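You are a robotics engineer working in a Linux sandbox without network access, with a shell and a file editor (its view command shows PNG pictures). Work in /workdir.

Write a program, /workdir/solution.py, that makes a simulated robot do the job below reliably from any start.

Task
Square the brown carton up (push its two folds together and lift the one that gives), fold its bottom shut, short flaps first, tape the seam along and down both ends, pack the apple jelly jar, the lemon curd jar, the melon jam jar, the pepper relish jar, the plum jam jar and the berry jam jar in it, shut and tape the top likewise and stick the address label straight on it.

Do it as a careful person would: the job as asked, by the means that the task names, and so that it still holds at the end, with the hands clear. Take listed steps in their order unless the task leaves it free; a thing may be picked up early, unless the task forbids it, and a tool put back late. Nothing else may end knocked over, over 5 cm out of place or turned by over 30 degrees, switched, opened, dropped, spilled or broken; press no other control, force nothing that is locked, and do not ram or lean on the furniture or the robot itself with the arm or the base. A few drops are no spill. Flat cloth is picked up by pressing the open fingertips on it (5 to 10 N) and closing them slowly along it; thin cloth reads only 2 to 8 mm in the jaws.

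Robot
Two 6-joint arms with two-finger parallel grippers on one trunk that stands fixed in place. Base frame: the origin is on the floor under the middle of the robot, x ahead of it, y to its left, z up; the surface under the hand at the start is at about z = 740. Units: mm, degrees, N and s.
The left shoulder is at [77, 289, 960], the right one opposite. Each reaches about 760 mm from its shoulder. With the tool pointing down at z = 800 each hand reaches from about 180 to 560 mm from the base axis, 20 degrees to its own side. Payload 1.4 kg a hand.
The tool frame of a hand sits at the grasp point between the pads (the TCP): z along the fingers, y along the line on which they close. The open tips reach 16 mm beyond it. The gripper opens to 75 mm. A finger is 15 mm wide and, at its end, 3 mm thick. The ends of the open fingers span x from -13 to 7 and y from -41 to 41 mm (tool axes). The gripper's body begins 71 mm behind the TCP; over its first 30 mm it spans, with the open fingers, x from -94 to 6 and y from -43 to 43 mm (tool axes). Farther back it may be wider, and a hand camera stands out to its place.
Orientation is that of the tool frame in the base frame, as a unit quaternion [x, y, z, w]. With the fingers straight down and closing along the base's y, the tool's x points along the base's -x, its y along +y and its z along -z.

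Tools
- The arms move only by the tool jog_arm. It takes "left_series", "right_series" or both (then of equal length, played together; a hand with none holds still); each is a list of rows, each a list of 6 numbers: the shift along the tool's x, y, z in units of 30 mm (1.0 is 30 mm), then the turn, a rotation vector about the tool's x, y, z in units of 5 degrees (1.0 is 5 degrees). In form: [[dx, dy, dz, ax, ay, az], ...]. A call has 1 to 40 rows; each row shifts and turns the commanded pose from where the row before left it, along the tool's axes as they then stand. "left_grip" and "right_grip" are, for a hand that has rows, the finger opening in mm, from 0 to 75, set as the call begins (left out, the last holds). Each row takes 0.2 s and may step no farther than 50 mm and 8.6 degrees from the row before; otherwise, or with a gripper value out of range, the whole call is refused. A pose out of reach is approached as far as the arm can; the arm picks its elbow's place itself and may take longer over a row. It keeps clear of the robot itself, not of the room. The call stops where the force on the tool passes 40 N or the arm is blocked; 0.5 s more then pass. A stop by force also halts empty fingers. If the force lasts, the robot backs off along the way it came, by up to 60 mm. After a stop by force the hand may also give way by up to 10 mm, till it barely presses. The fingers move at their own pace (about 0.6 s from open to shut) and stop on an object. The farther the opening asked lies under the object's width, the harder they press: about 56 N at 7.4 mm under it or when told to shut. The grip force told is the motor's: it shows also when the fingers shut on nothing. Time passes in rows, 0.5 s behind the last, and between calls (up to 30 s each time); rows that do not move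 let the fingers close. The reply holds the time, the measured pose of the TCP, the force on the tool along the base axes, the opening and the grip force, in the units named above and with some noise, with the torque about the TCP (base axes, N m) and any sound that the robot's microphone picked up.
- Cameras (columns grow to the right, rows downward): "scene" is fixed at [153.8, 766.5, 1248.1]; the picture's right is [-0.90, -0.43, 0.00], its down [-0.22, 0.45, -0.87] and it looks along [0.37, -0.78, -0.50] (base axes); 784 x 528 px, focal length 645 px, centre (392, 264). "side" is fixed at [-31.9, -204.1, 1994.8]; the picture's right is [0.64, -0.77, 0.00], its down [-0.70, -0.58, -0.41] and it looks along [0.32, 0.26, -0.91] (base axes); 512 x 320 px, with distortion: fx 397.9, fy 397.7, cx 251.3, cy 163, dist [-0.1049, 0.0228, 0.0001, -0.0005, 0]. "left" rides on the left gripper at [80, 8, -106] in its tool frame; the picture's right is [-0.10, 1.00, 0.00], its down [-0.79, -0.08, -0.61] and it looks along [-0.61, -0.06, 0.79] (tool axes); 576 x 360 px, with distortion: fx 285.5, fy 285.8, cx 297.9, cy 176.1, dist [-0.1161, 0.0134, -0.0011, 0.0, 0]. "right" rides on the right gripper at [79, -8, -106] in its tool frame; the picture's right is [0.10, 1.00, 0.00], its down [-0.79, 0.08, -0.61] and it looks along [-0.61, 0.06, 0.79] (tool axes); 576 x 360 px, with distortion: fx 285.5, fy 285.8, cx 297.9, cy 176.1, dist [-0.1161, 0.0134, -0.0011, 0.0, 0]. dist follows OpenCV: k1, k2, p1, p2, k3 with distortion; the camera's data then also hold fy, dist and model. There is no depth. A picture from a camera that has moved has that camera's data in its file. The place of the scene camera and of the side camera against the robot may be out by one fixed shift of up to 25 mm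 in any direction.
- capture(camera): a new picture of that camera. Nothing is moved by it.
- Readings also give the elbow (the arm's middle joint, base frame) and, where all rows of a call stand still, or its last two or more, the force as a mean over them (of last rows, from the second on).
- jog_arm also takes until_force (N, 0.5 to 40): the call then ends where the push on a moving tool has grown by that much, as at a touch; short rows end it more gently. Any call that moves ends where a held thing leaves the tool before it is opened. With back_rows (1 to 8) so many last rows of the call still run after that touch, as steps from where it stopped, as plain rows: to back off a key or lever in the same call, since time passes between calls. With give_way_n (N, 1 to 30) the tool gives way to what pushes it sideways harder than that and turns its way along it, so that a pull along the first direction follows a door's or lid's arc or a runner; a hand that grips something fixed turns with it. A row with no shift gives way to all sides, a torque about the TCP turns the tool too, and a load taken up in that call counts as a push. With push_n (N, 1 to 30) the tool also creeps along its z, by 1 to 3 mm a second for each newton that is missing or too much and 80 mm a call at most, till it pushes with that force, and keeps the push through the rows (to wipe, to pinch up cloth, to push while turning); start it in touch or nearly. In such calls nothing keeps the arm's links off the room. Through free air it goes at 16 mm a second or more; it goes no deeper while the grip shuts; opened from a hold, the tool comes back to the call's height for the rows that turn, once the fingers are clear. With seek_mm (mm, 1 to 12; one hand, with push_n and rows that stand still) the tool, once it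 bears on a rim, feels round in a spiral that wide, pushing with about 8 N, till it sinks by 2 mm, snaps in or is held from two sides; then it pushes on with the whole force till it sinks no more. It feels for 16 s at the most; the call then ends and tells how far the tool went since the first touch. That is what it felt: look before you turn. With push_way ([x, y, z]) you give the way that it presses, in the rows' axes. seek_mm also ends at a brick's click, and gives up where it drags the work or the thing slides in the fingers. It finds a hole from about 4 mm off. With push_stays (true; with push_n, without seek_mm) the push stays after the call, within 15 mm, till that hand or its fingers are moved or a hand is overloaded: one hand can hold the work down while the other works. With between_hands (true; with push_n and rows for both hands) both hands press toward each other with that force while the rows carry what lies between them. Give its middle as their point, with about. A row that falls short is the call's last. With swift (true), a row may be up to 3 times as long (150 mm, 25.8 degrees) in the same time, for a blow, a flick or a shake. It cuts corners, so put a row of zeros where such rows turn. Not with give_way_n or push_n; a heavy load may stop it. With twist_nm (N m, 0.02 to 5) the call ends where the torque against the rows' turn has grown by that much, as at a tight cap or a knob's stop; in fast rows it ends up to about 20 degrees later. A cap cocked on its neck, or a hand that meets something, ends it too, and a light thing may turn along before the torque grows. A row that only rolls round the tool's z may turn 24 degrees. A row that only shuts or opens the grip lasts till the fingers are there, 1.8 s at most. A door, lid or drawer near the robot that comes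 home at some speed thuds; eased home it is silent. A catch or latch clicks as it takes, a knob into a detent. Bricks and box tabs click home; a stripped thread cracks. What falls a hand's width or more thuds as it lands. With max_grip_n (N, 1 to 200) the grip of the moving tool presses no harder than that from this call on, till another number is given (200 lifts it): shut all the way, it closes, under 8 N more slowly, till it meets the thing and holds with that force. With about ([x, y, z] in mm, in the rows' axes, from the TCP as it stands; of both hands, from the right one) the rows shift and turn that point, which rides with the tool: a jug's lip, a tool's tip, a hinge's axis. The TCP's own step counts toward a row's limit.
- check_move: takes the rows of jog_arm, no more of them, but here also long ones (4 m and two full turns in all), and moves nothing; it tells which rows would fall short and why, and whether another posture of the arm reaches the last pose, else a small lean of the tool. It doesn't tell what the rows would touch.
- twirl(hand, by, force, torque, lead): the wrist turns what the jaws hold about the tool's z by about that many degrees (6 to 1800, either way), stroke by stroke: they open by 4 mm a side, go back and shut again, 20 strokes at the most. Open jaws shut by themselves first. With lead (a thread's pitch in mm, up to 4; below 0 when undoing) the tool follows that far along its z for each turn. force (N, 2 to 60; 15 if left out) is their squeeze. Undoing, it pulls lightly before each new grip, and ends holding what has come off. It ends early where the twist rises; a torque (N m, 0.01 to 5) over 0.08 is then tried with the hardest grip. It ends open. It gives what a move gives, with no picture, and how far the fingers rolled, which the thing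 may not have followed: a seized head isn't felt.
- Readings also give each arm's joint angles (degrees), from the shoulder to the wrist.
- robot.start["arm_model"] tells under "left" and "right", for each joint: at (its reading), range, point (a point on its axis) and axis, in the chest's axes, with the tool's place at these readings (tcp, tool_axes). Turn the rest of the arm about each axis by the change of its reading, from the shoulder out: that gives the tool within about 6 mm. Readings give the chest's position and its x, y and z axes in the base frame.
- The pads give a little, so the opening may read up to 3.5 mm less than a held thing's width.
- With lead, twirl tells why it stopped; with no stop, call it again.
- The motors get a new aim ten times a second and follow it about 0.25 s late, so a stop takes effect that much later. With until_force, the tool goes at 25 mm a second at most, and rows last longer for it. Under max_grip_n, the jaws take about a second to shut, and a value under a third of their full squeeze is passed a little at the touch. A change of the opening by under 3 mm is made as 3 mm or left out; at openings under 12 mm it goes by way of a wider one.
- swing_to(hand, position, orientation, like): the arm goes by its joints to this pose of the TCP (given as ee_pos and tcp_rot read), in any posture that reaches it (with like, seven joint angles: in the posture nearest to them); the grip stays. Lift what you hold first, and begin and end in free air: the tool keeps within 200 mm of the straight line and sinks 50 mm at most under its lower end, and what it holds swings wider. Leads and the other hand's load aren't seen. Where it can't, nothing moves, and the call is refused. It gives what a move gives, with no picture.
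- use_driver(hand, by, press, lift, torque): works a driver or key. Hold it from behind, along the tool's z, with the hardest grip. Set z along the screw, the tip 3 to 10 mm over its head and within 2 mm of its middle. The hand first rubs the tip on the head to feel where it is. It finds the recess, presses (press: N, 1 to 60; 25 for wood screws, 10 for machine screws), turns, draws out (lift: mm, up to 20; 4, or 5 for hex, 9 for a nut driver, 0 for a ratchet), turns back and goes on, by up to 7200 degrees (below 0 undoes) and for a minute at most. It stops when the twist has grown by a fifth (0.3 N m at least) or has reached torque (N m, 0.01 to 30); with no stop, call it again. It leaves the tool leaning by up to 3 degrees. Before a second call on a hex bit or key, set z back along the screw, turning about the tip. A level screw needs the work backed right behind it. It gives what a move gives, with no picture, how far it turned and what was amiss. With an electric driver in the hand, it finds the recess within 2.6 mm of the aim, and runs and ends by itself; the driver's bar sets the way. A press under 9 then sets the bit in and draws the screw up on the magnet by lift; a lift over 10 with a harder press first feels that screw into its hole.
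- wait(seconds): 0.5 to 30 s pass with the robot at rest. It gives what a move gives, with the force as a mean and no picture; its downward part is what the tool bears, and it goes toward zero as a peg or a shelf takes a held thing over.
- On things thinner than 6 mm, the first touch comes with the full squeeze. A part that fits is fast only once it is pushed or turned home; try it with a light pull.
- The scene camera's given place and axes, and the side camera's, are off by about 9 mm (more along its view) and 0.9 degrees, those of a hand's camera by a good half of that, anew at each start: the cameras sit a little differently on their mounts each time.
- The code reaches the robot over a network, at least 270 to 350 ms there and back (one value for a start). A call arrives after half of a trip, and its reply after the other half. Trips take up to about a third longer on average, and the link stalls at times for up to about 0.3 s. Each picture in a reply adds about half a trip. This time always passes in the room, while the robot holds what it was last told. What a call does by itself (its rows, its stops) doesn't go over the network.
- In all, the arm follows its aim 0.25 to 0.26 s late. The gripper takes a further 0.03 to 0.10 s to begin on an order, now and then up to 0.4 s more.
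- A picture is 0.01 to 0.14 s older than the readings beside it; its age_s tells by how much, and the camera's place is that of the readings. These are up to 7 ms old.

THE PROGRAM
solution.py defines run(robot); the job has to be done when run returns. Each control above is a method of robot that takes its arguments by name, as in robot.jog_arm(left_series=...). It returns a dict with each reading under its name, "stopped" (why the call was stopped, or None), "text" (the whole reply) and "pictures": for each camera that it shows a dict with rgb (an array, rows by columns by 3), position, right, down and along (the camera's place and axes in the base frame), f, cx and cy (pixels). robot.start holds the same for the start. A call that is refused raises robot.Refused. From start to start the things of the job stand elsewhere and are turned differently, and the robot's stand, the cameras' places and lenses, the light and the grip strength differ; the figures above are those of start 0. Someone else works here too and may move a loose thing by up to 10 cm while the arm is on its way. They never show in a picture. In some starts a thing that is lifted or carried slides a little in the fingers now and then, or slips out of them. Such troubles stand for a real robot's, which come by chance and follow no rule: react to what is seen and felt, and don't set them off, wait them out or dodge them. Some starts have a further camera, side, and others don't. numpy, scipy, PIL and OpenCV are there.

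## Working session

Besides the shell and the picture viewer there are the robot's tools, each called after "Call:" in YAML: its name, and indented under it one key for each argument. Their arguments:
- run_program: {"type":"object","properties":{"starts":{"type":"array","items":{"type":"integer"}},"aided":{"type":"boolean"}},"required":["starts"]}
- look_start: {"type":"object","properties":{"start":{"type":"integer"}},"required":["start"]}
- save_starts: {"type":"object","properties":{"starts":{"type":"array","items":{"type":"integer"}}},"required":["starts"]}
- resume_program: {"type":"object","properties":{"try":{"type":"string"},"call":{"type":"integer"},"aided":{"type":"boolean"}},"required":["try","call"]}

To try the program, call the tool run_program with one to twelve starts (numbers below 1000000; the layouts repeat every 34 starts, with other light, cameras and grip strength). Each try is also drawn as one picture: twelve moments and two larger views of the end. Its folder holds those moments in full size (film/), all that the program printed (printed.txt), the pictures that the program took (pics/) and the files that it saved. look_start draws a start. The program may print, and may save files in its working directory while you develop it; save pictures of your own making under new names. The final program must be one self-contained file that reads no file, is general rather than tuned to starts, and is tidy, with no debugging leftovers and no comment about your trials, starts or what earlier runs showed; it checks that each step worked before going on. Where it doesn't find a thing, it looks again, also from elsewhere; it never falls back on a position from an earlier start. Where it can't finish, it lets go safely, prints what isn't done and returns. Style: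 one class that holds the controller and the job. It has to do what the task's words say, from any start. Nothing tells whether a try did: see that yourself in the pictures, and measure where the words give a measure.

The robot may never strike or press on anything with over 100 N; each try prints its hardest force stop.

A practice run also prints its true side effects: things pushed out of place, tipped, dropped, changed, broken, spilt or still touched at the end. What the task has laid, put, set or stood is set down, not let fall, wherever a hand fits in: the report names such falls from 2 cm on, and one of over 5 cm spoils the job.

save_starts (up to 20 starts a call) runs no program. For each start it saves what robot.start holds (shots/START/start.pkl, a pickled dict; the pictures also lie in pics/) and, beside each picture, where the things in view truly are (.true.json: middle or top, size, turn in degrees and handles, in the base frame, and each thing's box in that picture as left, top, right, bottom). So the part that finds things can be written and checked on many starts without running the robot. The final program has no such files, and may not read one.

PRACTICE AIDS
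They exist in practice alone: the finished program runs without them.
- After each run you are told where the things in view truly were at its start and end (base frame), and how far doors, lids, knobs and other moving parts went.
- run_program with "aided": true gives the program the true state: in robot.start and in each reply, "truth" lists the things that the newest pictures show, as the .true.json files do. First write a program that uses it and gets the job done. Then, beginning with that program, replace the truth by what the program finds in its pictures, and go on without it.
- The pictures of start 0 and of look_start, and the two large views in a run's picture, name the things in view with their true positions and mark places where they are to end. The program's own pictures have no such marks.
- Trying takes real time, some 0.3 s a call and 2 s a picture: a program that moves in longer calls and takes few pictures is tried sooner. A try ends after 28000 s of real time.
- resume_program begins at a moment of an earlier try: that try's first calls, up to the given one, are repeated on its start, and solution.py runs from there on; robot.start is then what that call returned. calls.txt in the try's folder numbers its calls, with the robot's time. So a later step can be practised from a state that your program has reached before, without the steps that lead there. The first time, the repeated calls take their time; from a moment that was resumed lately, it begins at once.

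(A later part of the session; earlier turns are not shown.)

Call:
run_program:
  starts: [43,53,58,59,61,62,63,64,65,66,67,37]
  aided: true

```text
start 43: the program ran to its end; ended at 815 s after 345 calls; force stops 0; side effects: none; picture: runs/127_start43/film.png
truly, at the start (base frame, mm): brown carton middle [474.0, 281.0, 742.0], turned -88.0 degrees; apple jelly jar middle [761.0, 94.0, 761.0], turned 24.0 degrees; brown carton inside top [430.0, 280.0, 818.0], turned -88.0 degrees; lemon curd jar middle [412.0, -126.0, 761.0], turned -149.0 degrees; melon jam jar middle [499.0, -52.0, 761.0], turned -175.0 degrees; pepper relish jar middle [639.0, -183.0, 761.0], turned -137.0 degrees; plum jam jar middle [592.0, -25.0, 761.0], turned -124.0 degrees; berry jam jar middle [374.0, -40.0, 761.0], turned -108.0 degrees; address label middle [733.0, -96.0, 815.0], turned -88.0 degrees; brown carton back bottom flap middle [390.0, 128.0, 751.0], turned to 0.0 degrees (shut 90.0, open 0.0); brown carton back wall middle [479.0, 131.0, 751.0], turned to 178.0 degrees (shut 90.0, open 0.0); brown carton front bottom flap middle [385.0, 278.0, 742.0], turned to 0.0 degrees (shut 90.0, open 0.0); brown carton right wall middle [480.0, 101.0, 744.0], turned to 2.0 degrees (shut 90.0, open 0.0); brown carton left bottom flap middle [388.0, 308.0, 748.0], turned to 0.0 degrees (shut 90.0, open 0.0); brown carton left wall middle [473.0, 311.0, 748.0], turned to 2.0 degrees (shut 90.0, open 0.0); brown carton back top flap middle [568.0, 134.0, 751.0], turned to 0.0 degrees (shut 90.0, open 0.0)
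truly, at the end (base frame, mm): brown carton middle [443.0, 8.0, 742.0], turned -91.0 degrees; apple jelly jar middle [776.0, 83.0, 761.0], turned 38.0 degrees; brown carton inside top [398.0, 9.0, 818.0], turned -91.0 degrees; lemon curd jar middle [382.0, -665.0, 761.0], turned -159.0 degrees; melon jam jar middle [384.0, -583.0, 761.0], turned 114.0 degrees; pepper relish jar middle [472.0, -414.0, 761.0], turned 133.0 degrees; plum jam jar middle [392.0, -497.0, 761.0], turned 156.0 degrees; berry jam jar middle [469.0, -497.0, 761.0], turned -89.0 degrees; address label middle [733.0, -96.0, 815.0], turned -88.0 degrees; brown carton right bottom flap middle [355.0, -171.0, 744.0], turned to 0.1 degrees (shut 90.0, open 0.0); brown carton back bottom flap middle [352.0, -140.0, 751.0], turned to -0.0 degrees (shut 90.0, open 0.0); brown carton right wall middle [440.0, -172.0, 744.0], turned to 2.0 degrees (shut 90.0, open 0.0); brown carton back wall middle [441.0, -142.0, 751.0], turned to 178.0 degrees (shut 90.0, open 0.0); brown carton back top flap middle [529.0, -143.0, 751.0], turned to 0.4 degrees (shut 90.0, open 0.0); brown carton front bottom flap middle [354.0, 9.0, 742.0], turned to 0.2 degrees (shut 90.0, open 0.0)
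truly, parts that move: brown carton back bottom flap turns from 90 (shut) to 0 (open) degrees: 0 at the start, 0 to 0 on the way, -0 at the end; brown carton back wall turns from 90 (shut) to 0 (open) degrees: 178 at the start, 178 to 178 on the way, 178 at the end; brown carton front bottom flap turns from 90 (shut) to 0 (open) degrees: 0 at the start, 0 to 0.2 on the way, 0.2 at the end; brown carton right wall turns from 90 (shut) to 0 (open) degrees: 2 at the start, 2 to 2 on the way, 2 at the end; brown carton left bottom flap turns from 90 (shut) to 0 (open) degrees: 0 at the start, 0 to 0 on the way, 0 at the end; brown carton left wall turns from 90 (shut) to 0 (open) degrees: 2 at the start, 2 to 2 on the way, 2 at the end; brown carton back top flap turns from 90 (shut) to 0 (open) degrees: 0 at the start, 0 to 0.6 on the way, 0.4 at the end; brown carton right bottom flap turns from 90 (shut) to 0 (open) degrees: -0 at the start, -0 to 0.1 on the way, 0.1 at the end
Stopped: cannot reach the apple jelly. Not done: move the jars aside; square the carton up; stand the carton up; lay the tape gun ready; fold the bottom's right flap; fold the bottom's left flap; fold the bottom's long flaps; tack the bottom; tape the bottom; tip the carton over; set the carton upright; pack the jars; fold the top's right flap; fold the top's left flap; fold the top's long flaps; tack the top; tape the top; put the tape gun back; make room for the label; stick the label on; draw the hands back.

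start 53: the program ran to its end; ended at 2008 s after 770 calls; force stops 0; side effects: none; picture: runs/127_start53/film.png
truly, at the start (base frame, mm): brown carton middle [470.0, 197.0, 742.0], turned 13.0 degrees; apple jelly jar middle [542.0, -150.0, 761.0], turned -168.0 degrees; brown carton inside top [481.0, 153.0, 818.0], turned 13.0 degrees; lemon curd jar middle [485.0, -62.0, 761.0], turned -92.0 degrees; melon jam jar middle [408.0, 4.0, 761.0], turned -99.0 degrees; pepper relish jar middle [370.0, -166.0, 761.0], turned -4.0 degrees; plum jam jar middle [640.0, 2.0, 761.0], turned -162.0 degrees; berry jam jar middle [324.0, -4.0, 761.0], turned 95.0 degrees; address label middle [665.0, -152.0, 815.0], turned -90.0 degrees; brown carton left wall middle [441.0, 190.0, 748.0], turned to 2.0 degrees (shut 90.0, open 0.0); brown carton left top flap middle [422.0, 272.0, 748.0], turned to 0.0 degrees (shut 90.0, open 0.0); brown carton left bottom flap middle [461.0, 107.0, 748.0], turned to 0.0 degrees (shut 90.0, open 0.0); brown carton front top flap middle [450.0, 283.0, 742.0], turned to 0.0 degrees (shut 90.0, open 0.0); brown carton front bottom flap middle [491.0, 110.0, 742.0], turned to 0.0 degrees (shut 90.0, open 0.0); brown carton back wall middle [616.0, 231.0, 751.0], turned to 178.0 degrees (shut 90.0, open 0.0); brown carton back top flap middle [596.0, 318.0, 751.0], turned to 0.0 degrees (shut 90.0, open 0.0)
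truly, at the end (base frame, mm): brown carton middle [466.0, -21.0, 792.0], turned -92.0 degrees; apple jelly jar middle [330.0, -497.0, 761.0], turned 151.0 degrees; brown carton inside top [389.0, -19.0, 748.0], turned -92.0 degrees; lemon curd jar middle [412.0, -414.0, 761.0], turned -163.0 degrees; melon jam jar middle [325.0, -584.0, 761.0], turned 159.0 degrees; pepper relish jar middle [407.0, -585.0, 761.0], turned -75.0 degrees; plum jam jar middle [334.0, -417.0, 761.0], turned 137.0 degrees; berry jam jar middle [411.0, -502.0, 761.0], turned 45.0 degrees; address label middle [665.0, -152.0, 815.0], turned -90.0 degrees; brown carton right top flap middle [386.0, -129.0, 878.0], turned to 0.0 degrees (shut 90.0, open 0.0); brown carton left top flap middle [393.0, 85.0, 878.0], turned to -0.1 degrees (shut 90.0, open 0.0); brown carton right wall middle [385.0, -129.0, 793.0], turned to 87.4 degrees (shut 90.0, open 0.0); red tape gun middle [497.0, 456.0, 769.0], turned -38.0 degrees; brown carton left wall middle [392.0, 85.0, 793.0], turned to 87.4 degrees (shut 90.0, open 0.0); brown carton back top flap middle [313.0, -23.0, 882.0], turned to 0.9 degrees (shut 90.0, open 0.0); brown carton front top flap middle [467.0, -21.0, 881.0], turned to -0.8 degrees (shut 90.0, open 0.0)
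truly, parts that move: brown carton left wall turns from 90 (shut) to 0 (open) degrees: 2 at the start, 2 to 101.7 on the way, 87.4 at the end; brown carton left top flap turns from 90 (shut) to 0 (open) degrees: 0 at the start, -0.2 to 0.4 on the way, -0.1 at the end; brown carton left bottom flap turns from 90 (shut) to 0 (open) degrees: 0 at the start, -0.7 to 140.5 on the way, 89.9 at the end; brown carton front top flap turns from 90 (shut) to 0 (open) degrees: 0 at the start, -0.9 to 1.5 on the way, -0.8 at the end; brown carton front bottom flap turns from 90 (shut) to 0 (open) degrees: 0 at the start, -0.6 to 90.3 on the way, 90.2 at the end; brown carton back wall turns from 90 (shut) to 0 (open) degrees: 178 at the start, 78.3 to 178 on the way, 92.6 at the end; brown carton back top flap turns from 90 (shut) to 0 (open) degrees: 0 at the start, 0 to 2.3 on the way, 0.9 at the end; brown carton back bottom flap turns from 90 (shut) to 0 (open) degrees: 0 at the start, -9.4 to 90.3 on the way, 89.6 at the end
Stopped: the pepper relish does not stay in its place. Not done: pack the jars; fold the top's right flap; fold the top's left flap; fold the top's long flaps; tack the top; tape the top; put the tape gun back; make room for the label; stick the label on; draw the hands back.

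start 58: the program ran to its end; ended at 2371 s after 915 calls; force stops 0; side effects: none; picture: runs/127_start58/film.png
truly, at the start (base frame, mm): brown carton middle [530.0, 280.0, 742.0], turned -90.0 degrees; apple jelly jar middle [389.0, -29.0, 761.0], turned 45.0 degrees; brown carton inside top [485.0, 280.0, 818.0], turned -90.0 degrees; lemon curd jar middle [367.0, -136.0, 761.0], turned -13.0 degrees; melon jam jar middle [711.0, 84.0, 761.0], turned -176.0 degrees; pepper relish jar middle [497.0, -115.0, 761.0], turned -99.0 degrees; plum jam jar middle [565.0, -9.0, 761.0], turned -1.0 degrees; berry jam jar middle [604.0, -104.0, 761.0], turned -148.0 degrees; address label middle [700.0, -110.0, 815.0], turned -90.0 degrees; brown carton back bottom flap middle [441.0, 130.0, 751.0], turned to 0.0 degrees (shut 90.0, open 0.0); brown carton right bottom flap middle [445.0, 100.0, 744.0], turned to -0.0 degrees (shut 90.0, open 0.0); brown carton front bottom flap middle [441.0, 280.0, 742.0], turned to 0.0 degrees (shut 90.0, open 0.0); brown carton left bottom flap middle [445.0, 310.0, 748.0], turned to 0.0 degrees (shut 90.0, open 0.0); brown carton right wall middle [530.0, 100.0, 744.0], turned to 2.0 degrees (shut 90.0, open 0.0); brown carton back wall middle [530.0, 130.0, 751.0], turned to 178.0 degrees (shut 90.0, open 0.0); brown carton left wall middle [530.0, 310.0, 748.0], turned to 2.0 degrees (shut 90.0, open 0.0)
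truly, at the end (base frame, mm): brown carton middle [483.0, 125.0, 792.0], turned -91.0 degrees; apple jelly jar middle [438.0, 195.0, 769.0], turned -165.0 degrees; lemon curd jar middle [368.0, 175.0, 769.0], turned 98.0 degrees; melon jam jar middle [446.0, 129.0, 765.0], turned -19.0 degrees; pepper relish jar middle [375.0, 62.0, 769.0], turned 22.0 degrees; plum jam jar middle [377.0, 126.0, 765.0], turned -148.0 degrees; berry jam jar middle [450.0, 53.0, 769.0], turned 169.0 degrees; address label middle [440.0, 129.0, 845.0], turned -1.0 degrees; brown carton left top flap middle [409.0, 193.0, 839.0], turned to 89.7 degrees (shut 90.0, open 0.0); brown carton left wall middle [409.0, 231.0, 792.0], turned to 87.4 degrees (shut 90.0, open 0.0); brown carton back top flap middle [367.0, 122.0, 843.0], turned to 90.0 degrees (shut 90.0, open 0.0); brown carton front top flap middle [445.0, 126.0, 843.0], turned to 90.0 degrees (shut 90.0, open 0.0); brown carton back wall middle [329.0, 123.0, 792.0], turned to 92.6 degrees (shut 90.0, open 0.0); brown carton left bottom flap middle [409.0, 193.0, 745.0], turned to 89.7 degrees (shut 90.0, open 0.0); brown carton back bottom flap middle [367.0, 122.0, 742.0], turned to 90.0 degrees (shut 90.0, open 0.0); brown carton right top flap middle [403.0, 55.0, 839.0], turned to 89.7 degrees (shut 90.0, open 0.0)
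truly, parts that move: brown carton back bottom flap turns from 90 (shut) to 0 (open) degrees: 0 at the start, -9.8 to 90.3 on the way, 90 at the end; brown carton right bottom flap turns from 90 (shut) to 0 (open) degrees: -0 at the start, -0 to 127.9 on the way, 89.7 at the end; brown carton front bottom flap turns from 90 (shut) to 0 (open) degrees: 0 at the start, -1.2 to 90.3 on the way, 90 at the end; brown carton left bottom flap turns from 90 (shut) to 0 (open) degrees: 0 at the start, 0 to 136.9 on the way, 89.7 at the end; brown carton right wall turns from 90 (shut) to 0 (open) degrees: 2 at the start, 2 to 87.5 on the way, 87.4 at the end; brown carton back wall turns from 90 (shut) to 0 (open) degrees: 178 at the start, 76.6 to 178 on the way, 92.6 at the end; brown carton left wall turns from 90 (shut) to 0 (open) degrees: 2 at the start, 2 to 103.4 on the way, 87.4 at the end; brown carton left top flap turns from 90 (shut) to 0 (open) degrees: 0 at the start, -3.5 to 129 on the way, 89.7 at the end

start 59: the program ran to its end; ended at 2334 s after 870 calls; force stops 0; side effects: none; picture: runs/127_start59/film.png
truly, at the start (base frame, mm): brown carton middle [342.0, 172.0, 742.0], turned -71.0 degrees; apple jelly jar middle [483.0, -269.0, 761.0], turned 106.0 degrees; brown carton inside top [299.0, 158.0, 818.0], turned -71.0 degrees; lemon curd jar middle [390.0, -282.0, 761.0], turned 92.0 degrees; melon jam jar middle [298.0, -136.0, 761.0], turned 88.0 degrees; pepper relish jar middle [610.0, -84.0, 761.0], turned -40.0 degrees; plum jam jar middle [413.0, -145.0, 761.0], turned -31.0 degrees; berry jam jar middle [522.0, -161.0, 761.0], turned -86.0 degrees; address label middle [643.0, -217.0, 815.0], turned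 -92.0 degrees; brown carton back bottom flap middle [306.0, 1.0, 751.0], turned to 0.0 degrees (shut 90.0, open 0.0); brown carton front bottom flap middle [258.0, 143.0, 742.0], turned to 0.0 degrees (shut 90.0, open 0.0); brown carton left bottom flap middle [252.0, 173.0, 748.0], turned to 0.0 degrees (shut 90.0, open 0.0); brown carton right bottom flap middle [319.0, -26.0, 744.0], turned to -0.0 degrees (shut 90.0, open 0.0); brown carton back wall middle [390.0, 30.0, 751.0], turned to 178.0 degrees (shut 90.0, open 0.0); brown carton left wall middle [332.0, 201.0, 748.0], turned to 2.0 degrees (shut 90.0, open 0.0); brown carton right wall middle [400.0, 1.0, 744.0], turned to 2.0 degrees (shut 90.0, open 0.0)
truly, at the end (base frame, mm): brown carton middle [494.0, 75.0, 792.0], turned -88.0 degrees; apple jelly jar middle [463.0, 0.0, 769.0], turned 50.0 degrees; brown carton inside top [417.0, 72.0, 748.0], turned -88.0 degrees; lemon curd jar middle [446.0, 135.0, 769.0], turned -75.0 degrees; melon jam jar middle [374.0, 135.0, 769.0], turned 73.0 degrees; pepper relish jar middle [456.0, 76.0, 765.0], turned -166.0 degrees; plum jam jar middle [391.0, -6.0, 769.0], turned -32.0 degrees; berry jam jar middle [384.0, 69.0, 765.0], turned 88.0 degrees; address label middle [449.0, 72.0, 846.0], turned 2.0 degrees; brown carton left top flap middle [416.0, 137.0, 839.0], turned to 89.8 degrees (shut 90.0, open 0.0); brown carton left wall middle [413.0, 175.0, 792.0], turned to 87.4 degrees (shut 90.0, open 0.0); red tape gun middle [472.0, 400.0, 769.0], turned 3.0 degrees; brown carton back top flap middle [379.0, 63.0, 843.0], turned to 89.9 degrees (shut 90.0, open 0.0); brown carton front top flap middle [456.0, 73.0, 843.0], turned to 90.1 degrees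 (shut 90.0, open 0.0); brown carton right wall middle [421.0, -39.0, 792.0], turned to 87.4 degrees (shut 90.0, open 0.0); brown carton right top flap middle [418.0, 0.0, 839.0], turned to 89.8 degrees (shut 90.0, open 0.0)
truly, parts that move: brown carton back bottom flap turns from 90 (shut) to 0 (open) degrees: 0 at the start, -9.9 to 90.3 on the way, 90 at the end; brown carton front bottom flap turns from 90 (shut) to 0 (open) degrees: 0 at the start, -1.1 to 90.3 on the way, 90 at the end; brown carton left bottom flap turns from 90 (shut) to 0 (open) degrees: 0 at the start, 0 to 132.1 on the way, 89.7 at the end; brown carton right bottom flap turns from 90 (shut) to 0 (open) degrees: -0 at the start, -0 to 125.8 on the way, 89.7 at the end; brown carton back wall turns from 90 (shut) to 0 (open) degrees: 178 at the start, 76.6 to 178 on the way, 92.6 at the end; brown carton left wall turns from 90 (shut) to 0 (open) degrees: 2 at the start, 2 to 103.4 on the way, 87.4 at the end; brown carton right wall turns from 90 (shut) to 0 (open) degrees: 2 at the start, 2 to 89.3 on the way, 87.4 at the end; brown carton left top flap turns from 90 (shut) to 0 (open) degrees: 0 at the start, -1.6 to 129 on the way, 89.8 at the end

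start 61: the program ran to its end; ended at 2609 s after 1008 calls; force stops 0; side effects: none; picture: runs/127_start61/film.png
truly, at the start (base frame, mm): brown carton middle [450.0, 104.0, 742.0], turned 88.0 degrees; apple jelly jar middle [413.0, -56.0, 761.0], turned 150.0 degrees; brown carton inside top [494.0, 102.0, 818.0], turned 88.0 degrees; lemon curd jar middle [355.0, -156.0, 761.0], turned 151.0 degrees; melon jam jar middle [596.0, -39.0, 761.0], turned -21.0 degrees; pepper relish jar middle [462.0, -175.0, 761.0], turned -93.0 degrees; plum jam jar middle [500.0, -88.0, 761.0], turned 7.0 degrees; berry jam jar middle [565.0, -219.0, 761.0], turned -92.0 degrees; address label middle [646.0, -159.0, 815.0], turned -87.0 degrees; brown carton left top flap middle [364.0, 77.0, 748.0], turned to 0.0 degrees (shut 90.0, open 0.0); brown carton front top flap middle [361.0, 108.0, 742.0], turned to 0.0 degrees (shut 90.0, open 0.0); brown carton left wall middle [449.0, 74.0, 748.0], turned to 2.0 degrees (shut 90.0, open 0.0); brown carton back top flap middle [367.0, 257.0, 751.0], turned to 0.0 degrees (shut 90.0, open 0.0); brown carton right top flap middle [372.0, 287.0, 744.0], turned to -0.0 degrees (shut 90.0, open 0.0); brown carton back wall middle [456.0, 254.0, 751.0], turned to 178.0 degrees (shut 90.0, open 0.0); brown carton left bottom flap middle [533.0, 71.0, 748.0], turned to 0.0 degrees (shut 90.0, open 0.0)
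truly, at the end (base frame, mm): brown carton middle [486.0, 62.0, 792.0], turned -93.0 degrees; apple jelly jar middle [375.0, -7.0, 769.0], turned -76.0 degrees; brown carton inside top [409.0, 66.0, 748.0], turned -93.0 degrees; lemon curd jar middle [375.0, 122.0, 769.0], turned -12.0 degrees; melon jam jar middle [444.0, 64.0, 765.0], turned 135.0 degrees; pepper relish jar middle [447.0, 134.0, 769.0], turned 75.0 degrees; plum jam jar middle [453.0, -9.0, 769.0], turned 25.0 degrees; berry jam jar middle [374.0, 66.0, 765.0], turned 43.0 degrees; address label middle [437.0, 65.0, 846.0], turned -4.0 degrees; brown carton left top flap middle [414.0, 131.0, 839.0], turned to 89.7 degrees (shut 90.0, open 0.0); brown carton left wall middle [414.0, 170.0, 792.0], turned to 87.4 degrees (shut 90.0, open 0.0); red tape gun middle [479.0, 429.0, 769.0], turned 6.0 degrees; brown carton right wall middle [404.0, -44.0, 792.0], turned to 87.4 degrees (shut 90.0, open 0.0); brown carton back top flap middle [370.0, 61.0, 843.0], turned to 89.9 degrees (shut 90.0, open 0.0); brown carton front top flap middle [448.0, 64.0, 843.0], turned to 90.1 degrees (shut 90.0, open 0.0); brown carton right top flap middle [404.0, -6.0, 839.0], turned to 89.7 degrees (shut 90.0, open 0.0)
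truly, parts that move: brown carton left top flap turns from 90 (shut) to 0 (open) degrees: 0 at the start, -4 to 129 on the way, 89.7 at the end; brown carton front top flap turns from 90 (shut) to 0 (open) degrees: 0 at the start, -1.4 to 90.3 on the way, 90.1 at the end; brown carton left wall turns from 90 (shut) to 0 (open) degrees: 2 at the start, 2 to 102.4 on the way, 87.4 at the end; brown carton back top flap turns from 90 (shut) to 0 (open) degrees: 0 at the start, 0 to 90.3 on the way, 89.9 at the end; brown carton right top flap turns from 90 (shut) to 0 (open) degrees: -0 at the start, -0.2 to 129 on the way, 89.7 at the end; brown carton back wall turns from 90 (shut) to 0 (open) degrees: 178 at the start, 77.6 to 178 on the way, 92.6 at the end; brown carton left bottom flap turns from 90 (shut) to 0 (open) degrees: 0 at the start, 0 to 135.7 on the way, 89.7 at the end; brown carton right wall turns from 90 (shut) to 0 (open) degrees: 2 at the start, 2 to 102.4 on the way, 87.4 at the end

start 62: the program ran to its end; ended at 2261 s after 844 calls; force stops 0; side effects: none; picture: runs/127_start62/film.png
truly, at the start (base frame, mm): brown carton middle [461.0, 203.0, 742.0], turned -107.0 degrees; apple jelly jar middle [259.0, -235.0, 761.0], turned -5.0 degrees; brown carton inside top [418.0, 216.0, 818.0], turned -107.0 degrees; lemon curd jar middle [263.0, -163.0, 761.0], turned -92.0 degrees; melon jam jar middle [570.0, 9.0, 761.0], turned 137.0 degrees; pepper relish jar middle [340.0, -95.0, 761.0], turned -144.0 degrees; plum jam jar middle [505.0, -107.0, 761.0], turned 99.0 degrees; berry jam jar middle [505.0, -213.0, 761.0], turned -24.0 degrees; address label middle [593.0, -167.0, 815.0], turned -86.0 degrees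; brown carton back bottom flap middle [332.0, 86.0, 751.0], turned to 0.0 degrees (shut 90.0, open 0.0); brown carton right bottom flap middle [327.0, 56.0, 744.0], turned to -0.0 degrees (shut 90.0, open 0.0); brown carton back wall middle [417.0, 60.0, 751.0], turned to 178.0 degrees (shut 90.0, open 0.0); brown carton right wall middle [408.0, 31.0, 744.0], turned to 2.0 degrees (shut 90.0, open 0.0); brown carton front bottom flap middle [376.0, 229.0, 742.0], turned to 0.0 degrees (shut 90.0, open 0.0); brown carton left bottom flap middle [389.0, 257.0, 748.0], turned to 0.0 degrees (shut 90.0, open 0.0); brown carton right top flap middle [489.0, 6.0, 744.0], turned to -0.0 degrees (shut 90.0, open 0.0)
truly, at the end (base frame, mm): brown carton middle [476.0, 50.0, 792.0], turned -91.0 degrees; apple jelly jar middle [361.0, 123.0, 769.0], turned 48.0 degrees; lemon curd jar middle [431.0, 121.0, 769.0], turned 13.0 degrees; melon jam jar middle [437.0, 57.0, 767.0], turned 34.0 degrees; plum jam jar middle [361.0, 59.0, 767.0], turned 57.0 degrees; berry jam jar middle [433.0, -13.0, 769.0], turned 115.0 degrees; address label middle [427.0, 57.0, 846.0], turned -2.0 degrees; red tape gun middle [400.0, 434.0, 769.0], turned 0.0 degrees; brown carton left top flap middle [402.0, 118.0, 839.0], turned to 89.7 degrees (shut 90.0, open 0.0); brown carton left wall middle [401.0, 156.0, 792.0], turned to 87.4 degrees (shut 90.0, open 0.0); brown carton back top flap middle [361.0, 46.0, 843.0], turned to 89.9 degrees (shut 90.0, open 0.0); brown carton left bottom flap middle [402.0, 118.0, 745.0], turned to 89.7 degrees (shut 90.0, open 0.0); brown carton front top flap middle [438.0, 51.0, 843.0], turned to 90.0 degrees (shut 90.0, open 0.0); brown carton back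 wall middle [322.0, 47.0, 792.0], turned to 92.6 degrees (shut 90.0, open 0.0); brown carton right wall middle [397.0, -58.0, 792.0], turned to 87.4 degrees (shut 90.0, open 0.0); brown carton right top flap middle [396.0, -20.0, 839.0], turned to 89.7 degrees (shut 90.0, open 0.0)
truly, parts that move: brown carton back bottom flap turns from 90 (shut) to 0 (open) degrees: 0 at the start, -9.6 to 90.3 on the way, 90 at the end; brown carton right bottom flap turns from 90 (shut) to 0 (open) degrees: -0 at the start, -0 to 124.5 on the way, 89.7 at the end; brown carton back wall turns from 90 (shut) to 0 (open) degrees: 178 at the start, 78.5 to 178 on the way, 92.6 at the end; brown carton right wall turns from 90 (shut) to 0 (open) degrees: 2 at the start, 2 to 101.5 on the way, 87.4 at the end; brown carton front bottom flap turns from 90 (shut) to 0 (open) degrees: 0 at the start, -1 to 90.3 on the way, 90 at the end; brown carton left bottom flap turns from 90 (shut) to 0 (open) degrees: 0 at the start, 0 to 137.1 on the way, 89.7 at the end; brown carton right top flap turns from 90 (shut) to 0 (open) degrees: -0 at the start, -0.9 to 129 on the way, 89.7 at the end; brown carton left wall turns from 90 (shut) to 0 (open) degrees: 2 at the start, 2 to 101.5 on the way, 87.4 at the end

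start 63: the program ran to its end; ended at 1199 s after 484 calls; force stops 0; side effects: none; picture: runs/127_start63/film.png
truly, at the start (base frame, mm): brown carton middle [542.0, 225.0, 742.0], turned -111.0 degrees; apple jelly jar middle [349.0, -104.0, 761.0], turned -98.0 degrees; brown carton inside top [501.0, 241.0, 818.0], turned -111.0 degrees; lemon curd jar middle [364.0, -197.0, 761.0], turned -20.0 degrees; melon jam jar middle [462.0, -57.0, 761.0], turned -88.0 degrees; pepper relish jar middle [456.0, -161.0, 761.0], turned -100.0 degrees; plum jam jar middle [542.0, -101.0, 761.0], turned -85.0 degrees; berry jam jar middle [539.0, -176.0, 761.0], turned -163.0 degrees; address label middle [639.0, -79.0, 815.0], turned -85.0 degrees; brown carton back bottom flap middle [406.0, 117.0, 751.0], turned to 0.0 degrees (shut 90.0, open 0.0); brown carton right bottom flap middle [399.0, 87.0, 744.0], turned to -0.0 degrees (shut 90.0, open 0.0); brown carton back wall middle [489.0, 85.0, 751.0], turned to 178.0 degrees (shut 90.0, open 0.0); brown carton right wall middle [478.0, 57.0, 744.0], turned to 2.0 degrees (shut 90.0, open 0.0); brown carton front bottom flap middle [459.0, 257.0, 742.0], turned to 0.0 degrees (shut 90.0, open 0.0); brown carton left bottom flap middle [474.0, 283.0, 748.0], turned to 0.0 degrees (shut 90.0, open 0.0); brown carton back top flap middle [572.0, 53.0, 751.0], turned to 0.0 degrees (shut 90.0, open 0.0)
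truly, at the end (base frame, mm): brown carton middle [335.0, -26.0, 866.0], turned -89.0 degrees; apple jelly jar middle [425.0, -494.0, 761.0], turned 152.0 degrees; brown carton inside top [412.0, -25.0, 911.0], turned -89.0 degrees; lemon curd jar middle [429.0, -575.0, 761.0], turned -10.0 degrees; melon jam jar middle [425.0, -412.0, 761.0], turned 101.0 degrees; pepper relish jar middle [341.0, -578.0, 761.0], turned -170.0 degrees; plum jam jar middle [348.0, -408.0, 761.0], turned -46.0 degrees; berry jam jar middle [344.0, -494.0, 761.0], turned 116.0 degrees; address label middle [639.0, -79.0, 815.0], turned -85.0 degrees; brown carton right wall middle [415.0, -135.0, 866.0], turned to 87.4 degrees (shut 90.0, open 0.0); brown carton right bottom flap middle [415.0, -96.0, 914.0], turned to 88.9 degrees (shut 90.0, open 0.0); brown carton right top flap middle [414.0, -134.0, 782.0], turned to 0.9 degrees (shut 90.0, open 0.0); brown carton front bottom flap middle [366.0, -26.0, 940.0], turned to 53.3 degrees (shut 90.0, open 0.0); brown carton left wall middle [410.0, 79.0, 866.0], turned to 87.4 degrees (shut 90.0, open 0.0); brown carton back bottom flap middle [458.0, -30.0, 940.0], turned to 53.3 degrees (shut 90.0, open 0.0); brown carton left bottom flap middle [409.0, 41.0, 914.0], turned to 88.9 degrees (shut 90.0, open 0.0)
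truly, parts that move: brown carton back bottom flap turns from 90 (shut) to 0 (open) degrees: 0 at the start, -11.3 to 90.3 on the way, 53.3 at the end; brown carton right bottom flap turns from 90 (shut) to 0 (open) degrees: -0 at the start, -0 to 126.4 on the way, 88.9 at the end; brown carton back wall turns from 90 (shut) to 0 (open) degrees: 178 at the start, 78.8 to 178 on the way, 92.6 at the end; brown carton right wall turns from 90 (shut) to 0 (open) degrees: 2 at the start, 2 to 89.6 on the way, 87.4 at the end; brown carton front bottom flap turns from 90 (shut) to 0 (open) degrees: 0 at the start, -1.1 to 90.3 on the way, 53.3 at the end; brown carton left bottom flap turns from 90 (shut) to 0 (open) degrees: 0 at the start, 0 to 135.8 on the way, 88.9 at the end; brown carton back top flap turns from 90 (shut) to 0 (open) degrees: 0 at the start, -0.3 to 0.1 on the way, 0.1 at the end; brown carton left wall turns from 90 (shut) to 0 (open) degrees: 2 at the start, 2 to 101.2 on the way, 87.4 at the end
Stopped: cannot find the gun. Not done: tack the bottom; tape the bottom; tip the carton over; set the carton upright; pack the jars; fold the top's right flap; fold the top's left flap; fold the top's long flaps; tack the top; tape the top; put the tape gun back; make room for the label; stick the label on; draw the hands back.

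start 64: the program ran to its end; ended at 2181 s after 818 calls; force stops 0; side effects: none; picture: runs/127_start64/film.png
truly, at the start (base frame, mm): brown carton middle [524.0, 135.0, 742.0], turned -120.0 degrees; apple jelly jar middle [553.0, -124.0, 761.0], turned -81.0 degrees; brown carton inside top [485.0, 157.0, 818.0], turned -120.0 degrees; lemon curd jar middle [348.0, -276.0, 761.0], turned -10.0 degrees; melon jam jar middle [377.0, -104.0, 761.0], turned -64.0 degrees; pepper relish jar middle [472.0, -169.0, 761.0], turned -69.0 degrees; plum jam jar middle [696.0, -45.0, 761.0], turned -55.0 degrees; berry jam jar middle [512.0, -264.0, 761.0], turned -54.0 degrees; address label middle [649.0, -175.0, 815.0], turned -91.0 degrees; brown carton back bottom flap middle [372.0, 50.0, 751.0], turned to 0.0 degrees (shut 90.0, open 0.0); brown carton right bottom flap middle [360.0, 22.0, 744.0], turned to -0.0 degrees (shut 90.0, open 0.0); brown carton right wall middle [433.0, -21.0, 744.0], turned to 2.0 degrees (shut 90.0, open 0.0); brown carton right top flap middle [507.0, -64.0, 744.0], turned to -0.0 degrees (shut 90.0, open 0.0); brown carton back wall middle [448.0, 5.0, 751.0], turned to 178.0 degrees (shut 90.0, open 0.0); brown carton back top flap middle [525.0, -40.0, 751.0], turned to 0.0 degrees (shut 90.0, open 0.0); brown carton front bottom flap middle [447.0, 179.0, 742.0], turned to 0.0 degrees (shut 90.0, open 0.0)
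truly, at the end (base frame, mm): brown carton middle [512.0, 56.0, 792.0], turned -90.0 degrees; apple jelly jar middle [407.0, 50.0, 765.0], turned 63.0 degrees; brown carton inside top [435.0, 55.0, 748.0], turned -90.0 degrees; lemon curd jar middle [393.0, 118.0, 769.0], turned -128.0 degrees; melon jam jar middle [470.0, 119.0, 769.0], turned -140.0 degrees; pepper relish jar middle [408.0, -26.0, 769.0], turned -34.0 degrees; plum jam jar middle [483.0, 55.0, 765.0], turned 36.0 degrees; berry jam jar middle [485.0, -23.0, 769.0], turned -34.0 degrees; address label middle [463.0, 55.0, 846.0], turned 0.0 degrees; brown carton right wall middle [435.0, -55.0, 792.0], turned to 87.4 degrees (shut 90.0, open 0.0); brown carton right top flap middle [434.0, -17.0, 839.0], turned to 89.7 degrees (shut 90.0, open 0.0); brown carton left top flap middle [436.0, 121.0, 839.0], turned to 89.7 degrees (shut 90.0, open 0.0); brown carton back top flap middle [396.0, 49.0, 843.0], turned to 89.8 degrees (shut 90.0, open 0.0); brown carton left wall middle [434.0, 159.0, 792.0], turned to 87.4 degrees (shut 90.0, open 0.0); brown carton back wall middle [358.0, 48.0, 792.0], turned to 92.6 degrees (shut 90.0, open 0.0); label feeder middle [675.0, -176.0, 777.0], turned -91.0 degrees
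truly, parts that move: brown carton back bottom flap turns from 90 (shut) to 0 (open) degrees: 0 at the start, -9.6 to 90.3 on the way, 90 at the end; brown carton right bottom flap turns from 90 (shut) to 0 (open) degrees: -0 at the start, -0 to 122.3 on the way, 89.7 at the end; brown carton right wall turns from 90 (shut) to 0 (open) degrees: 2 at the start, 2 to 89.8 on the way, 87.4 at the end; brown carton right top flap turns from 90 (shut) to 0 (open) degrees: -0 at the start, -1.4 to 131 on the way, 89.7 at the end; brown carton back wall turns from 90 (shut) to 0 (open) degrees: 178 at the start, 77.9 to 178 on the way, 92.6 at the end; brown carton back top flap turns from 90 (shut) to 0 (open) degrees: 0 at the start, -0.6 to 90.4 on the way, 89.8 at the end; brown carton front bottom flap turns from 90 (shut) to 0 (open) degrees: 0 at the start, -1.4 to 90.3 on the way, 90 at the end; brown carton left bottom flap turns from 90 (shut) to 0 (open) degrees: 0 at the start, 0 to 138.3 on the way, 89.7 at the end

start 65: the program ran to its end; ended at 2282 s after 873 calls; force stops 0; side effects: none; picture: runs/127_start65/film.png
truly, at the start (base frame, mm): brown carton middle [510.0, 130.0, 742.0], turned -120.0 degrees; apple jelly jar middle [558.0, -206.0, 761.0], turned 111.0 degrees; brown carton inside top [471.0, 152.0, 818.0], turned -120.0 degrees; lemon curd jar middle [347.0, -198.0, 761.0], turned 7.0 degrees; melon jam jar middle [451.0, -219.0, 761.0], turned -96.0 degrees; pepper relish jar middle [379.0, -275.0, 761.0], turned 96.0 degrees; plum jam jar middle [532.0, -292.0, 761.0], turned -115.0 degrees; berry jam jar middle [657.0, 12.0, 761.0], turned -88.0 degrees; address label middle [643.0, -215.0, 815.0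], turned -88.0 degrees; brown carton back bottom flap middle [358.0, 44.0, 751.0], turned to 0.0 degrees (shut 90.0, open 0.0); brown carton right bottom flap middle [347.0, 16.0, 744.0], turned to -0.0 degrees (shut 90.0, open 0.0); brown carton back wall middle [435.0, 0.0, 751.0], turned to 178.0 degrees (shut 90.0, open 0.0); brown carton right wall middle [420.0, -26.0, 744.0], turned to 2.0 degrees (shut 90.0, open 0.0); brown carton front bottom flap middle [433.0, 174.0, 742.0], turned to 0.0 degrees (shut 90.0, open 0.0); brown carton left bottom flap middle [451.0, 198.0, 748.0], turned to 0.0 degrees (shut 90.0, open 0.0); brown carton left wall middle [525.0, 156.0, 748.0], turned to 2.0 degrees (shut 90.0, open 0.0)
truly, at the end (base frame, mm): brown carton middle [478.0, 77.0, 792.0], turned -90.0 degrees; apple jelly jar middle [369.0, 75.0, 765.0], turned -76.0 degrees; brown carton inside top [401.0, 77.0, 748.0], turned -90.0 degrees; lemon curd jar middle [360.0, 126.0, 769.0], turned 140.0 degrees; melon jam jar middle [371.0, -1.0, 769.0], turned 93.0 degrees; pepper relish jar middle [433.0, 141.0, 769.0], turned 143.0 degrees; plum jam jar middle [450.0, 3.0, 769.0], turned -52.0 degrees; berry jam jar middle [441.0, 81.0, 765.0], turned -103.0 degrees; address label middle [429.0, 78.0, 846.0], turned -1.0 degrees; brown carton left top flap middle [403.0, 143.0, 839.0], turned to 89.7 degrees (shut 90.0, open 0.0); brown carton left wall middle [402.0, 181.0, 792.0], turned to 87.4 degrees (shut 90.0, open 0.0); brown carton back top flap middle [363.0, 71.0, 843.0], turned to 89.9 degrees (shut 90.0, open 0.0); red tape gun middle [522.0, 329.0, 769.0], turned 0.0 degrees; brown carton left bottom flap middle [403.0, 143.0, 745.0], turned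 to 89.7 degrees (shut 90.0, open 0.0); brown carton front top flap middle [440.0, 77.0, 843.0], turned to 90.1 degrees (shut 90.0, open 0.0); brown carton back wall middle [325.0, 71.0, 792.0], turned to 92.6 degrees (shut 90.0, open 0.0)
truly, parts that move: brown carton back bottom flap turns from 90 (shut) to 0 (open) degrees: 0 at the start, -9.7 to 90.3 on the way, 90 at the end; brown carton right bottom flap turns from 90 (shut) to 0 (open) degrees: -0 at the start, -0 to 124.9 on the way, 89.7 at the end; brown carton back wall turns from 90 (shut) to 0 (open) degrees: 178 at the start, 78.7 to 178 on the way, 92.6 at the end; brown carton right wall turns from 90 (shut) to 0 (open) degrees: 2 at the start, 2 to 90 on the way, 87.4 at the end; brown carton front bottom flap turns from 90 (shut) to 0 (open) degrees: 0 at the start, -1.4 to 90.3 on the way, 90 at the end; brown carton left bottom flap turns from 90 (shut) to 0 (open) degrees: 0 at the start, 0 to 136.9 on the way, 89.7 at the end; brown carton left wall turns from 90 (shut) to 0 (open) degrees: 2 at the start, 2 to 101.3 on the way, 87.4 at the end; brown carton right top flap turns from 90 (shut) to 0 (open) degrees: -0 at the start, -0.8 to 129 on the way, 89.7 at the end

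start 66: the program ran to its end; ended at 1894 s after 734 calls; force stops 0; side effects: none; picture: runs/127_start66/film.png
truly, at the start (base frame, mm): brown carton middle [430.0, 130.0, 742.0], turned -90.0 degrees; apple jelly jar middle [306.0, -186.0, 761.0], turned 158.0 degrees; brown carton inside top [385.0, 130.0, 818.0], turned -90.0 degrees; lemon curd jar middle [319.0, -269.0, 761.0], turned -83.0 degrees; melon jam jar middle [392.0, -155.0, 761.0], turned -70.0 degrees; pepper relish jar middle [397.0, -278.0, 761.0], turned -94.0 degrees; plum jam jar middle [628.0, -108.0, 761.0], turned -178.0 degrees; berry jam jar middle [265.0, -74.0, 761.0], turned 1.0 degrees; address label middle [510.0, -253.0, 815.0], turned -70.0 degrees; brown carton back bottom flap middle [341.0, -20.0, 751.0], turned to 0.0 degrees (shut 90.0, open 0.0); brown carton right bottom flap middle [345.0, -50.0, 744.0], turned to -0.0 degrees (shut 90.0, open 0.0); brown carton front bottom flap middle [341.0, 130.0, 742.0], turned to 0.0 degrees (shut 90.0, open 0.0); brown carton left bottom flap middle [345.0, 160.0, 748.0], turned to 0.0 degrees (shut 90.0, open 0.0); label feeder middle [535.0, -244.0, 777.0], turned -70.0 degrees; brown carton back wall middle [430.0, -20.0, 751.0], turned to 178.0 degrees (shut 90.0, open 0.0); brown carton left wall middle [430.0, 160.0, 748.0], turned to 2.0 degrees (shut 90.0, open 0.0)
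truly, at the end (base frame, mm): brown carton middle [496.0, 51.0, 792.0], turned -92.0 degrees; apple jelly jar middle [455.0, 121.0, 769.0], turned 147.0 degrees; brown carton inside top [419.0, 53.0, 748.0], turned -92.0 degrees; lemon curd jar middle [382.0, 122.0, 769.0], turned 12.0 degrees; melon jam jar middle [383.0, 58.0, 767.0], turned 10.0 degrees; pepper relish jar middle [463.0, -23.0, 769.0], turned 44.0 degrees; plum jam jar middle [456.0, 54.0, 765.0], turned -29.0 degrees; berry jam jar middle [387.0, -18.0, 769.0], turned 67.0 degrees; address label middle [510.0, -253.0, 815.0], turned -70.0 degrees; red tape gun middle [450.0, 337.0, 769.0], turned 174.0 degrees; label feeder middle [535.0, -244.0, 777.0], turned -70.0 degrees; brown carton left top flap middle [423.0, 118.0, 840.0], turned to 88.7 degrees (shut 90.0, open 0.0); brown carton left wall middle [422.0, 156.0, 792.0], turned to 87.4 degrees (shut 90.0, open 0.0); brown carton back top flap middle [373.0, 48.0, 866.0], turned to 53.1 degrees (shut 90.0, open 0.0); brown carton right wall middle [416.0, -57.0, 792.0], turned to 87.4 degrees (shut 90.0, open 0.0); brown carton front top flap middle [466.0, 51.0, 867.0], turned to 52.0 degrees (shut 90.0, open 0.0)
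truly, parts that move: brown carton back bottom flap turns from 90 (shut) to 0 (open) degrees: 0 at the start, -9.4 to 90.1 on the way, 90 at the end; brown carton right bottom flap turns from 90 (shut) to 0 (open) degrees: -0 at the start, -0 to 126.2 on the way, 89.7 at the end; brown carton front bottom flap turns from 90 (shut) to 0 (open) degrees: 0 at the start, -1 to 90.3 on the way, 90 at the end; brown carton left bottom flap turns from 90 (shut) to 0 (open) degrees: 0 at the start, 0 to 138 on the way, 89.7 at the end; brown carton back wall turns from 90 (shut) to 0 (open) degrees: 178 at the start, 77 to 178 on the way, 92.6 at the end; brown carton left wall turns from 90 (shut) to 0 (open) degrees: 2 at the start, 2 to 103 on the way, 87.4 at the end; brown carton back top flap turns from 90 (shut) to 0 (open) degrees: 0 at the start, -1.9 to 90.4 on the way, 53.1 at the end; brown carton left top flap turns from 90 (shut) to 0 (open) degrees: 0 at the start, -2.6 to 129 on the way, 88.7 at the end
Stopped: there is no free way for the left hand. Not done: tack the top; tape the top; put the tape gun back; make room for the label; stick the label on; draw the hands back.

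start 67: the program ran to its end; ended at 2209 s after 838 calls; force stops 0; side effects: none; picture: runs/127_start67/film.png
truly, at the start (base frame, mm): brown carton middle [485.0, 172.0, 742.0], turned -97.0 degrees; apple jelly jar middle [286.0, -144.0, 761.0], turned 63.0 degrees; brown carton inside top [441.0, 178.0, 818.0], turned -97.0 degrees; lemon curd jar middle [298.0, -228.0, 761.0], turned -73.0 degrees; melon jam jar middle [629.0, 50.0, 761.0], turned 0.0 degrees; pepper relish jar middle [401.0, -183.0, 761.0], turned 68.0 degrees; plum jam jar middle [457.0, -108.0, 761.0], turned -87.0 degrees; berry jam jar middle [481.0, -218.0, 761.0], turned -83.0 degrees; address label middle [576.0, -157.0, 815.0], turned -103.0 degrees; brown carton back bottom flap middle [377.0, 35.0, 751.0], turned to 0.0 degrees (shut 90.0, open 0.0); brown carton front bottom flap middle [397.0, 183.0, 742.0], turned to 0.0 degrees (shut 90.0, open 0.0); brown carton left bottom flap middle [405.0, 213.0, 748.0], turned to 0.0 degrees (shut 90.0, open 0.0); brown carton right bottom flap middle [377.0, 4.0, 744.0], turned to -0.0 degrees (shut 90.0, open 0.0); brown carton back wall middle [466.0, 23.0, 751.0], turned to 178.0 degrees (shut 90.0, open 0.0); brown carton left wall middle [489.0, 202.0, 748.0], turned to 2.0 degrees (shut 90.0, open 0.0); brown carton right wall middle [462.0, -7.0, 744.0], turned to 2.0 degrees (shut 90.0, open 0.0)
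truly, at the end (base frame, mm): brown carton middle [490.0, 147.0, 792.0], turned -90.0 degrees; apple jelly jar middle [449.0, 208.0, 769.0], turned -144.0 degrees; lemon curd jar middle [375.0, 213.0, 769.0], turned 58.0 degrees; melon jam jar middle [463.0, 144.0, 765.0], turned 93.0 degrees; pepper relish jar middle [386.0, 67.0, 769.0], turned 158.0 degrees; plum jam jar middle [386.0, 144.0, 765.0], turned 68.0 degrees; berry jam jar middle [463.0, 68.0, 769.0], turned 57.0 degrees; address label middle [440.0, 147.0, 846.0], turned 1.0 degrees; brown carton left top flap middle [415.0, 213.0, 839.0], turned to 89.7 degrees (shut 90.0, open 0.0); brown carton left wall middle [413.0, 251.0, 792.0], turned to 87.4 degrees (shut 90.0, open 0.0); brown carton back top flap middle [375.0, 141.0, 843.0], turned to 90.0 degrees (shut 90.0, open 0.0); brown carton front top flap middle [452.0, 147.0, 843.0], turned to 90.0 degrees (shut 90.0, open 0.0); brown carton back wall middle [337.0, 141.0, 792.0], turned to 92.6 degrees (shut 90.0, open 0.0); brown carton left bottom flap middle [415.0, 213.0, 745.0], turned to 89.7 degrees (shut 90.0, open 0.0); brown carton right top flap middle [412.0, 75.0, 839.0], turned to 89.7 degrees (shut 90.0, open 0.0); red tape gun middle [532.0, 378.0, 769.0], turned 4.0 degrees
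truly, parts that move: brown carton back bottom flap turns from 90 (shut) to 0 (open) degrees: 0 at the start, -11.6 to 90.2 on the way, 90 at the end; brown carton front bottom flap turns from 90 (shut) to 0 (open) degrees: 0 at the start, -1.4 to 90.3 on the way, 90 at the end; brown carton left bottom flap turns from 90 (shut) to 0 (open) degrees: 0 at the start, 0 to 134.8 on the way, 89.7 at the end; brown carton right bottom flap turns from 90 (shut) to 0 (open) degrees: -0 at the start, -0 to 126 on the way, 89.7 at the end; brown carton back wall turns from 90 (shut) to 0 (open) degrees: 178 at the start, 80.4 to 178 on the way, 92.6 at the end; brown carton left wall turns from 90 (shut) to 0 (open) degrees: 2 at the start, 2 to 99.6 on the way, 87.4 at the end; brown carton right wall turns from 90 (shut) to 0 (open) degrees: 2 at the start, 2 to 89.8 on the way, 87.4 at the end; brown carton right top flap turns from 90 (shut) to 0 (open) degrees: -0 at the start, -1.5 to 130.4 on the way, 89.7 at the end

start 37: the program ran to its end; ended at 2360 s after 930 calls; force stops 0; side effects: none; picture: runs/127_start37/film.png
truly, at the start (base frame, mm): brown carton middle [421.0, 238.0, 742.0], turned -7.0 degrees; apple jelly jar middle [576.0, -96.0, 761.0], turned -23.0 degrees; brown carton inside top [415.0, 194.0, 818.0], turned -7.0 degrees; lemon curd jar middle [354.0, -177.0, 761.0], turned 51.0 degrees; melon jam jar middle [554.0, 24.0, 761.0], turned 116.0 degrees; pepper relish jar middle [457.0, -72.0, 761.0], turned -170.0 degrees; plum jam jar middle [640.0, 19.0, 761.0], turned -88.0 degrees; berry jam jar middle [377.0, 37.0, 761.0], turned 74.0 degrees; address label middle [664.0, -91.0, 815.0], turned -86.0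 degrees; brown carton left bottom flap middle [381.0, 157.0, 748.0], turned to 0.0 degrees (shut 90.0, open 0.0); brown carton front bottom flap middle [410.0, 150.0, 742.0], turned to 0.0 degrees (shut 90.0, open 0.0); brown carton left wall middle [391.0, 242.0, 748.0], turned to 2.0 degrees (shut 90.0, open 0.0); brown carton left top flap middle [400.0, 326.0, 748.0], turned to 0.0 degrees (shut 90.0, open 0.0); brown carton front top flap middle [431.0, 326.0, 742.0], turned to 0.0 degrees (shut 90.0, open 0.0); brown carton back bottom flap middle [559.0, 133.0, 751.0], turned to 0.0 degrees (shut 90.0, open 0.0); brown carton back wall middle [569.0, 221.0, 751.0], turned to 178.0 degrees (shut 90.0, open 0.0)
truly, at the end (base frame, mm): brown carton middle [495.0, 150.0, 792.0], turned -91.0 degrees; apple jelly jar middle [466.0, 81.0, 769.0], turned 24.0 degrees; brown carton inside top [418.0, 151.0, 748.0], turned -91.0 degrees; lemon curd jar middle [375.0, 198.0, 769.0], turned 52.0 degrees; melon jam jar middle [390.0, 148.0, 765.0], turned -106.0 degrees; plum jam jar middle [468.0, 154.0, 765.0], turned 91.0 degrees; address label middle [447.0, 147.0, 846.0], turned 0.0 degrees; brown carton left top flap middle [421.0, 216.0, 839.0], turned to 89.7 degrees (shut 90.0, open 0.0); brown carton left wall middle [420.0, 255.0, 792.0], turned to 87.4 degrees (shut 90.0, open 0.0); brown carton back top flap middle [379.0, 145.0, 843.0], turned to 90.0 degrees (shut 90.0, open 0.0); brown carton front top flap middle [457.0, 150.0, 843.0], turned to 90.1 degrees (shut 90.0, open 0.0); brown carton back wall middle [341.0, 146.0, 792.0], turned to 92.6 degrees (shut 90.0, open 0.0); brown carton left bottom flap middle [421.0, 216.0, 745.0], turned to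 89.7 degrees (shut 90.0, open 0.0); red tape gun middle [488.0, 445.0, 769.0], turned -3.0 degrees; brown carton right top flap middle [415.0, 79.0, 839.0], turned to 89.7 degrees (shut 90.0, open 0.0); brown carton back bottom flap middle [379.0, 145.0, 742.0], turned to 90.0 degrees (shut 90.0, open 0.0)
truly, parts that move: brown carton left bottom flap turns from 90 (shut) to 0 (open) degrees: 0 at the start, 0 to 134.9 on the way, 89.7 at the end; brown carton front bottom flap turns from 90 (shut) to 0 (open) degrees: 0 at the start, -0.5 to 90.3 on the way, 90 at the end; brown carton left wall turns from 90 (shut) to 0 (open) degrees: 2 at the start, 2 to 101.9 on the way, 87.4 at the end; brown carton left top flap turns from 90 (shut) to 0 (open) degrees: 0 at the start, -2.4 to 129 on the way, 89.7 at the end; brown carton front top flap turns from 90 (shut) to 0 (open) degrees: 0 at the start, -3.2 to 90.3 on the way, 90.1 at the end; brown carton back bottom flap turns from 90 (shut) to 0 (open) degrees: 0 at the start, -8.5 to 90.3 on the way, 90 at the end; brown carton back wall turns from 90 (shut) to 0 (open) degrees: 178 at the start, 78.1 to 178 on the way, 92.6 at the end; brown carton back top flap turns from 90 (shut) to 0 (open) degrees: 0 at the start, 0 to 90.4 on the way, 90 at the end
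```

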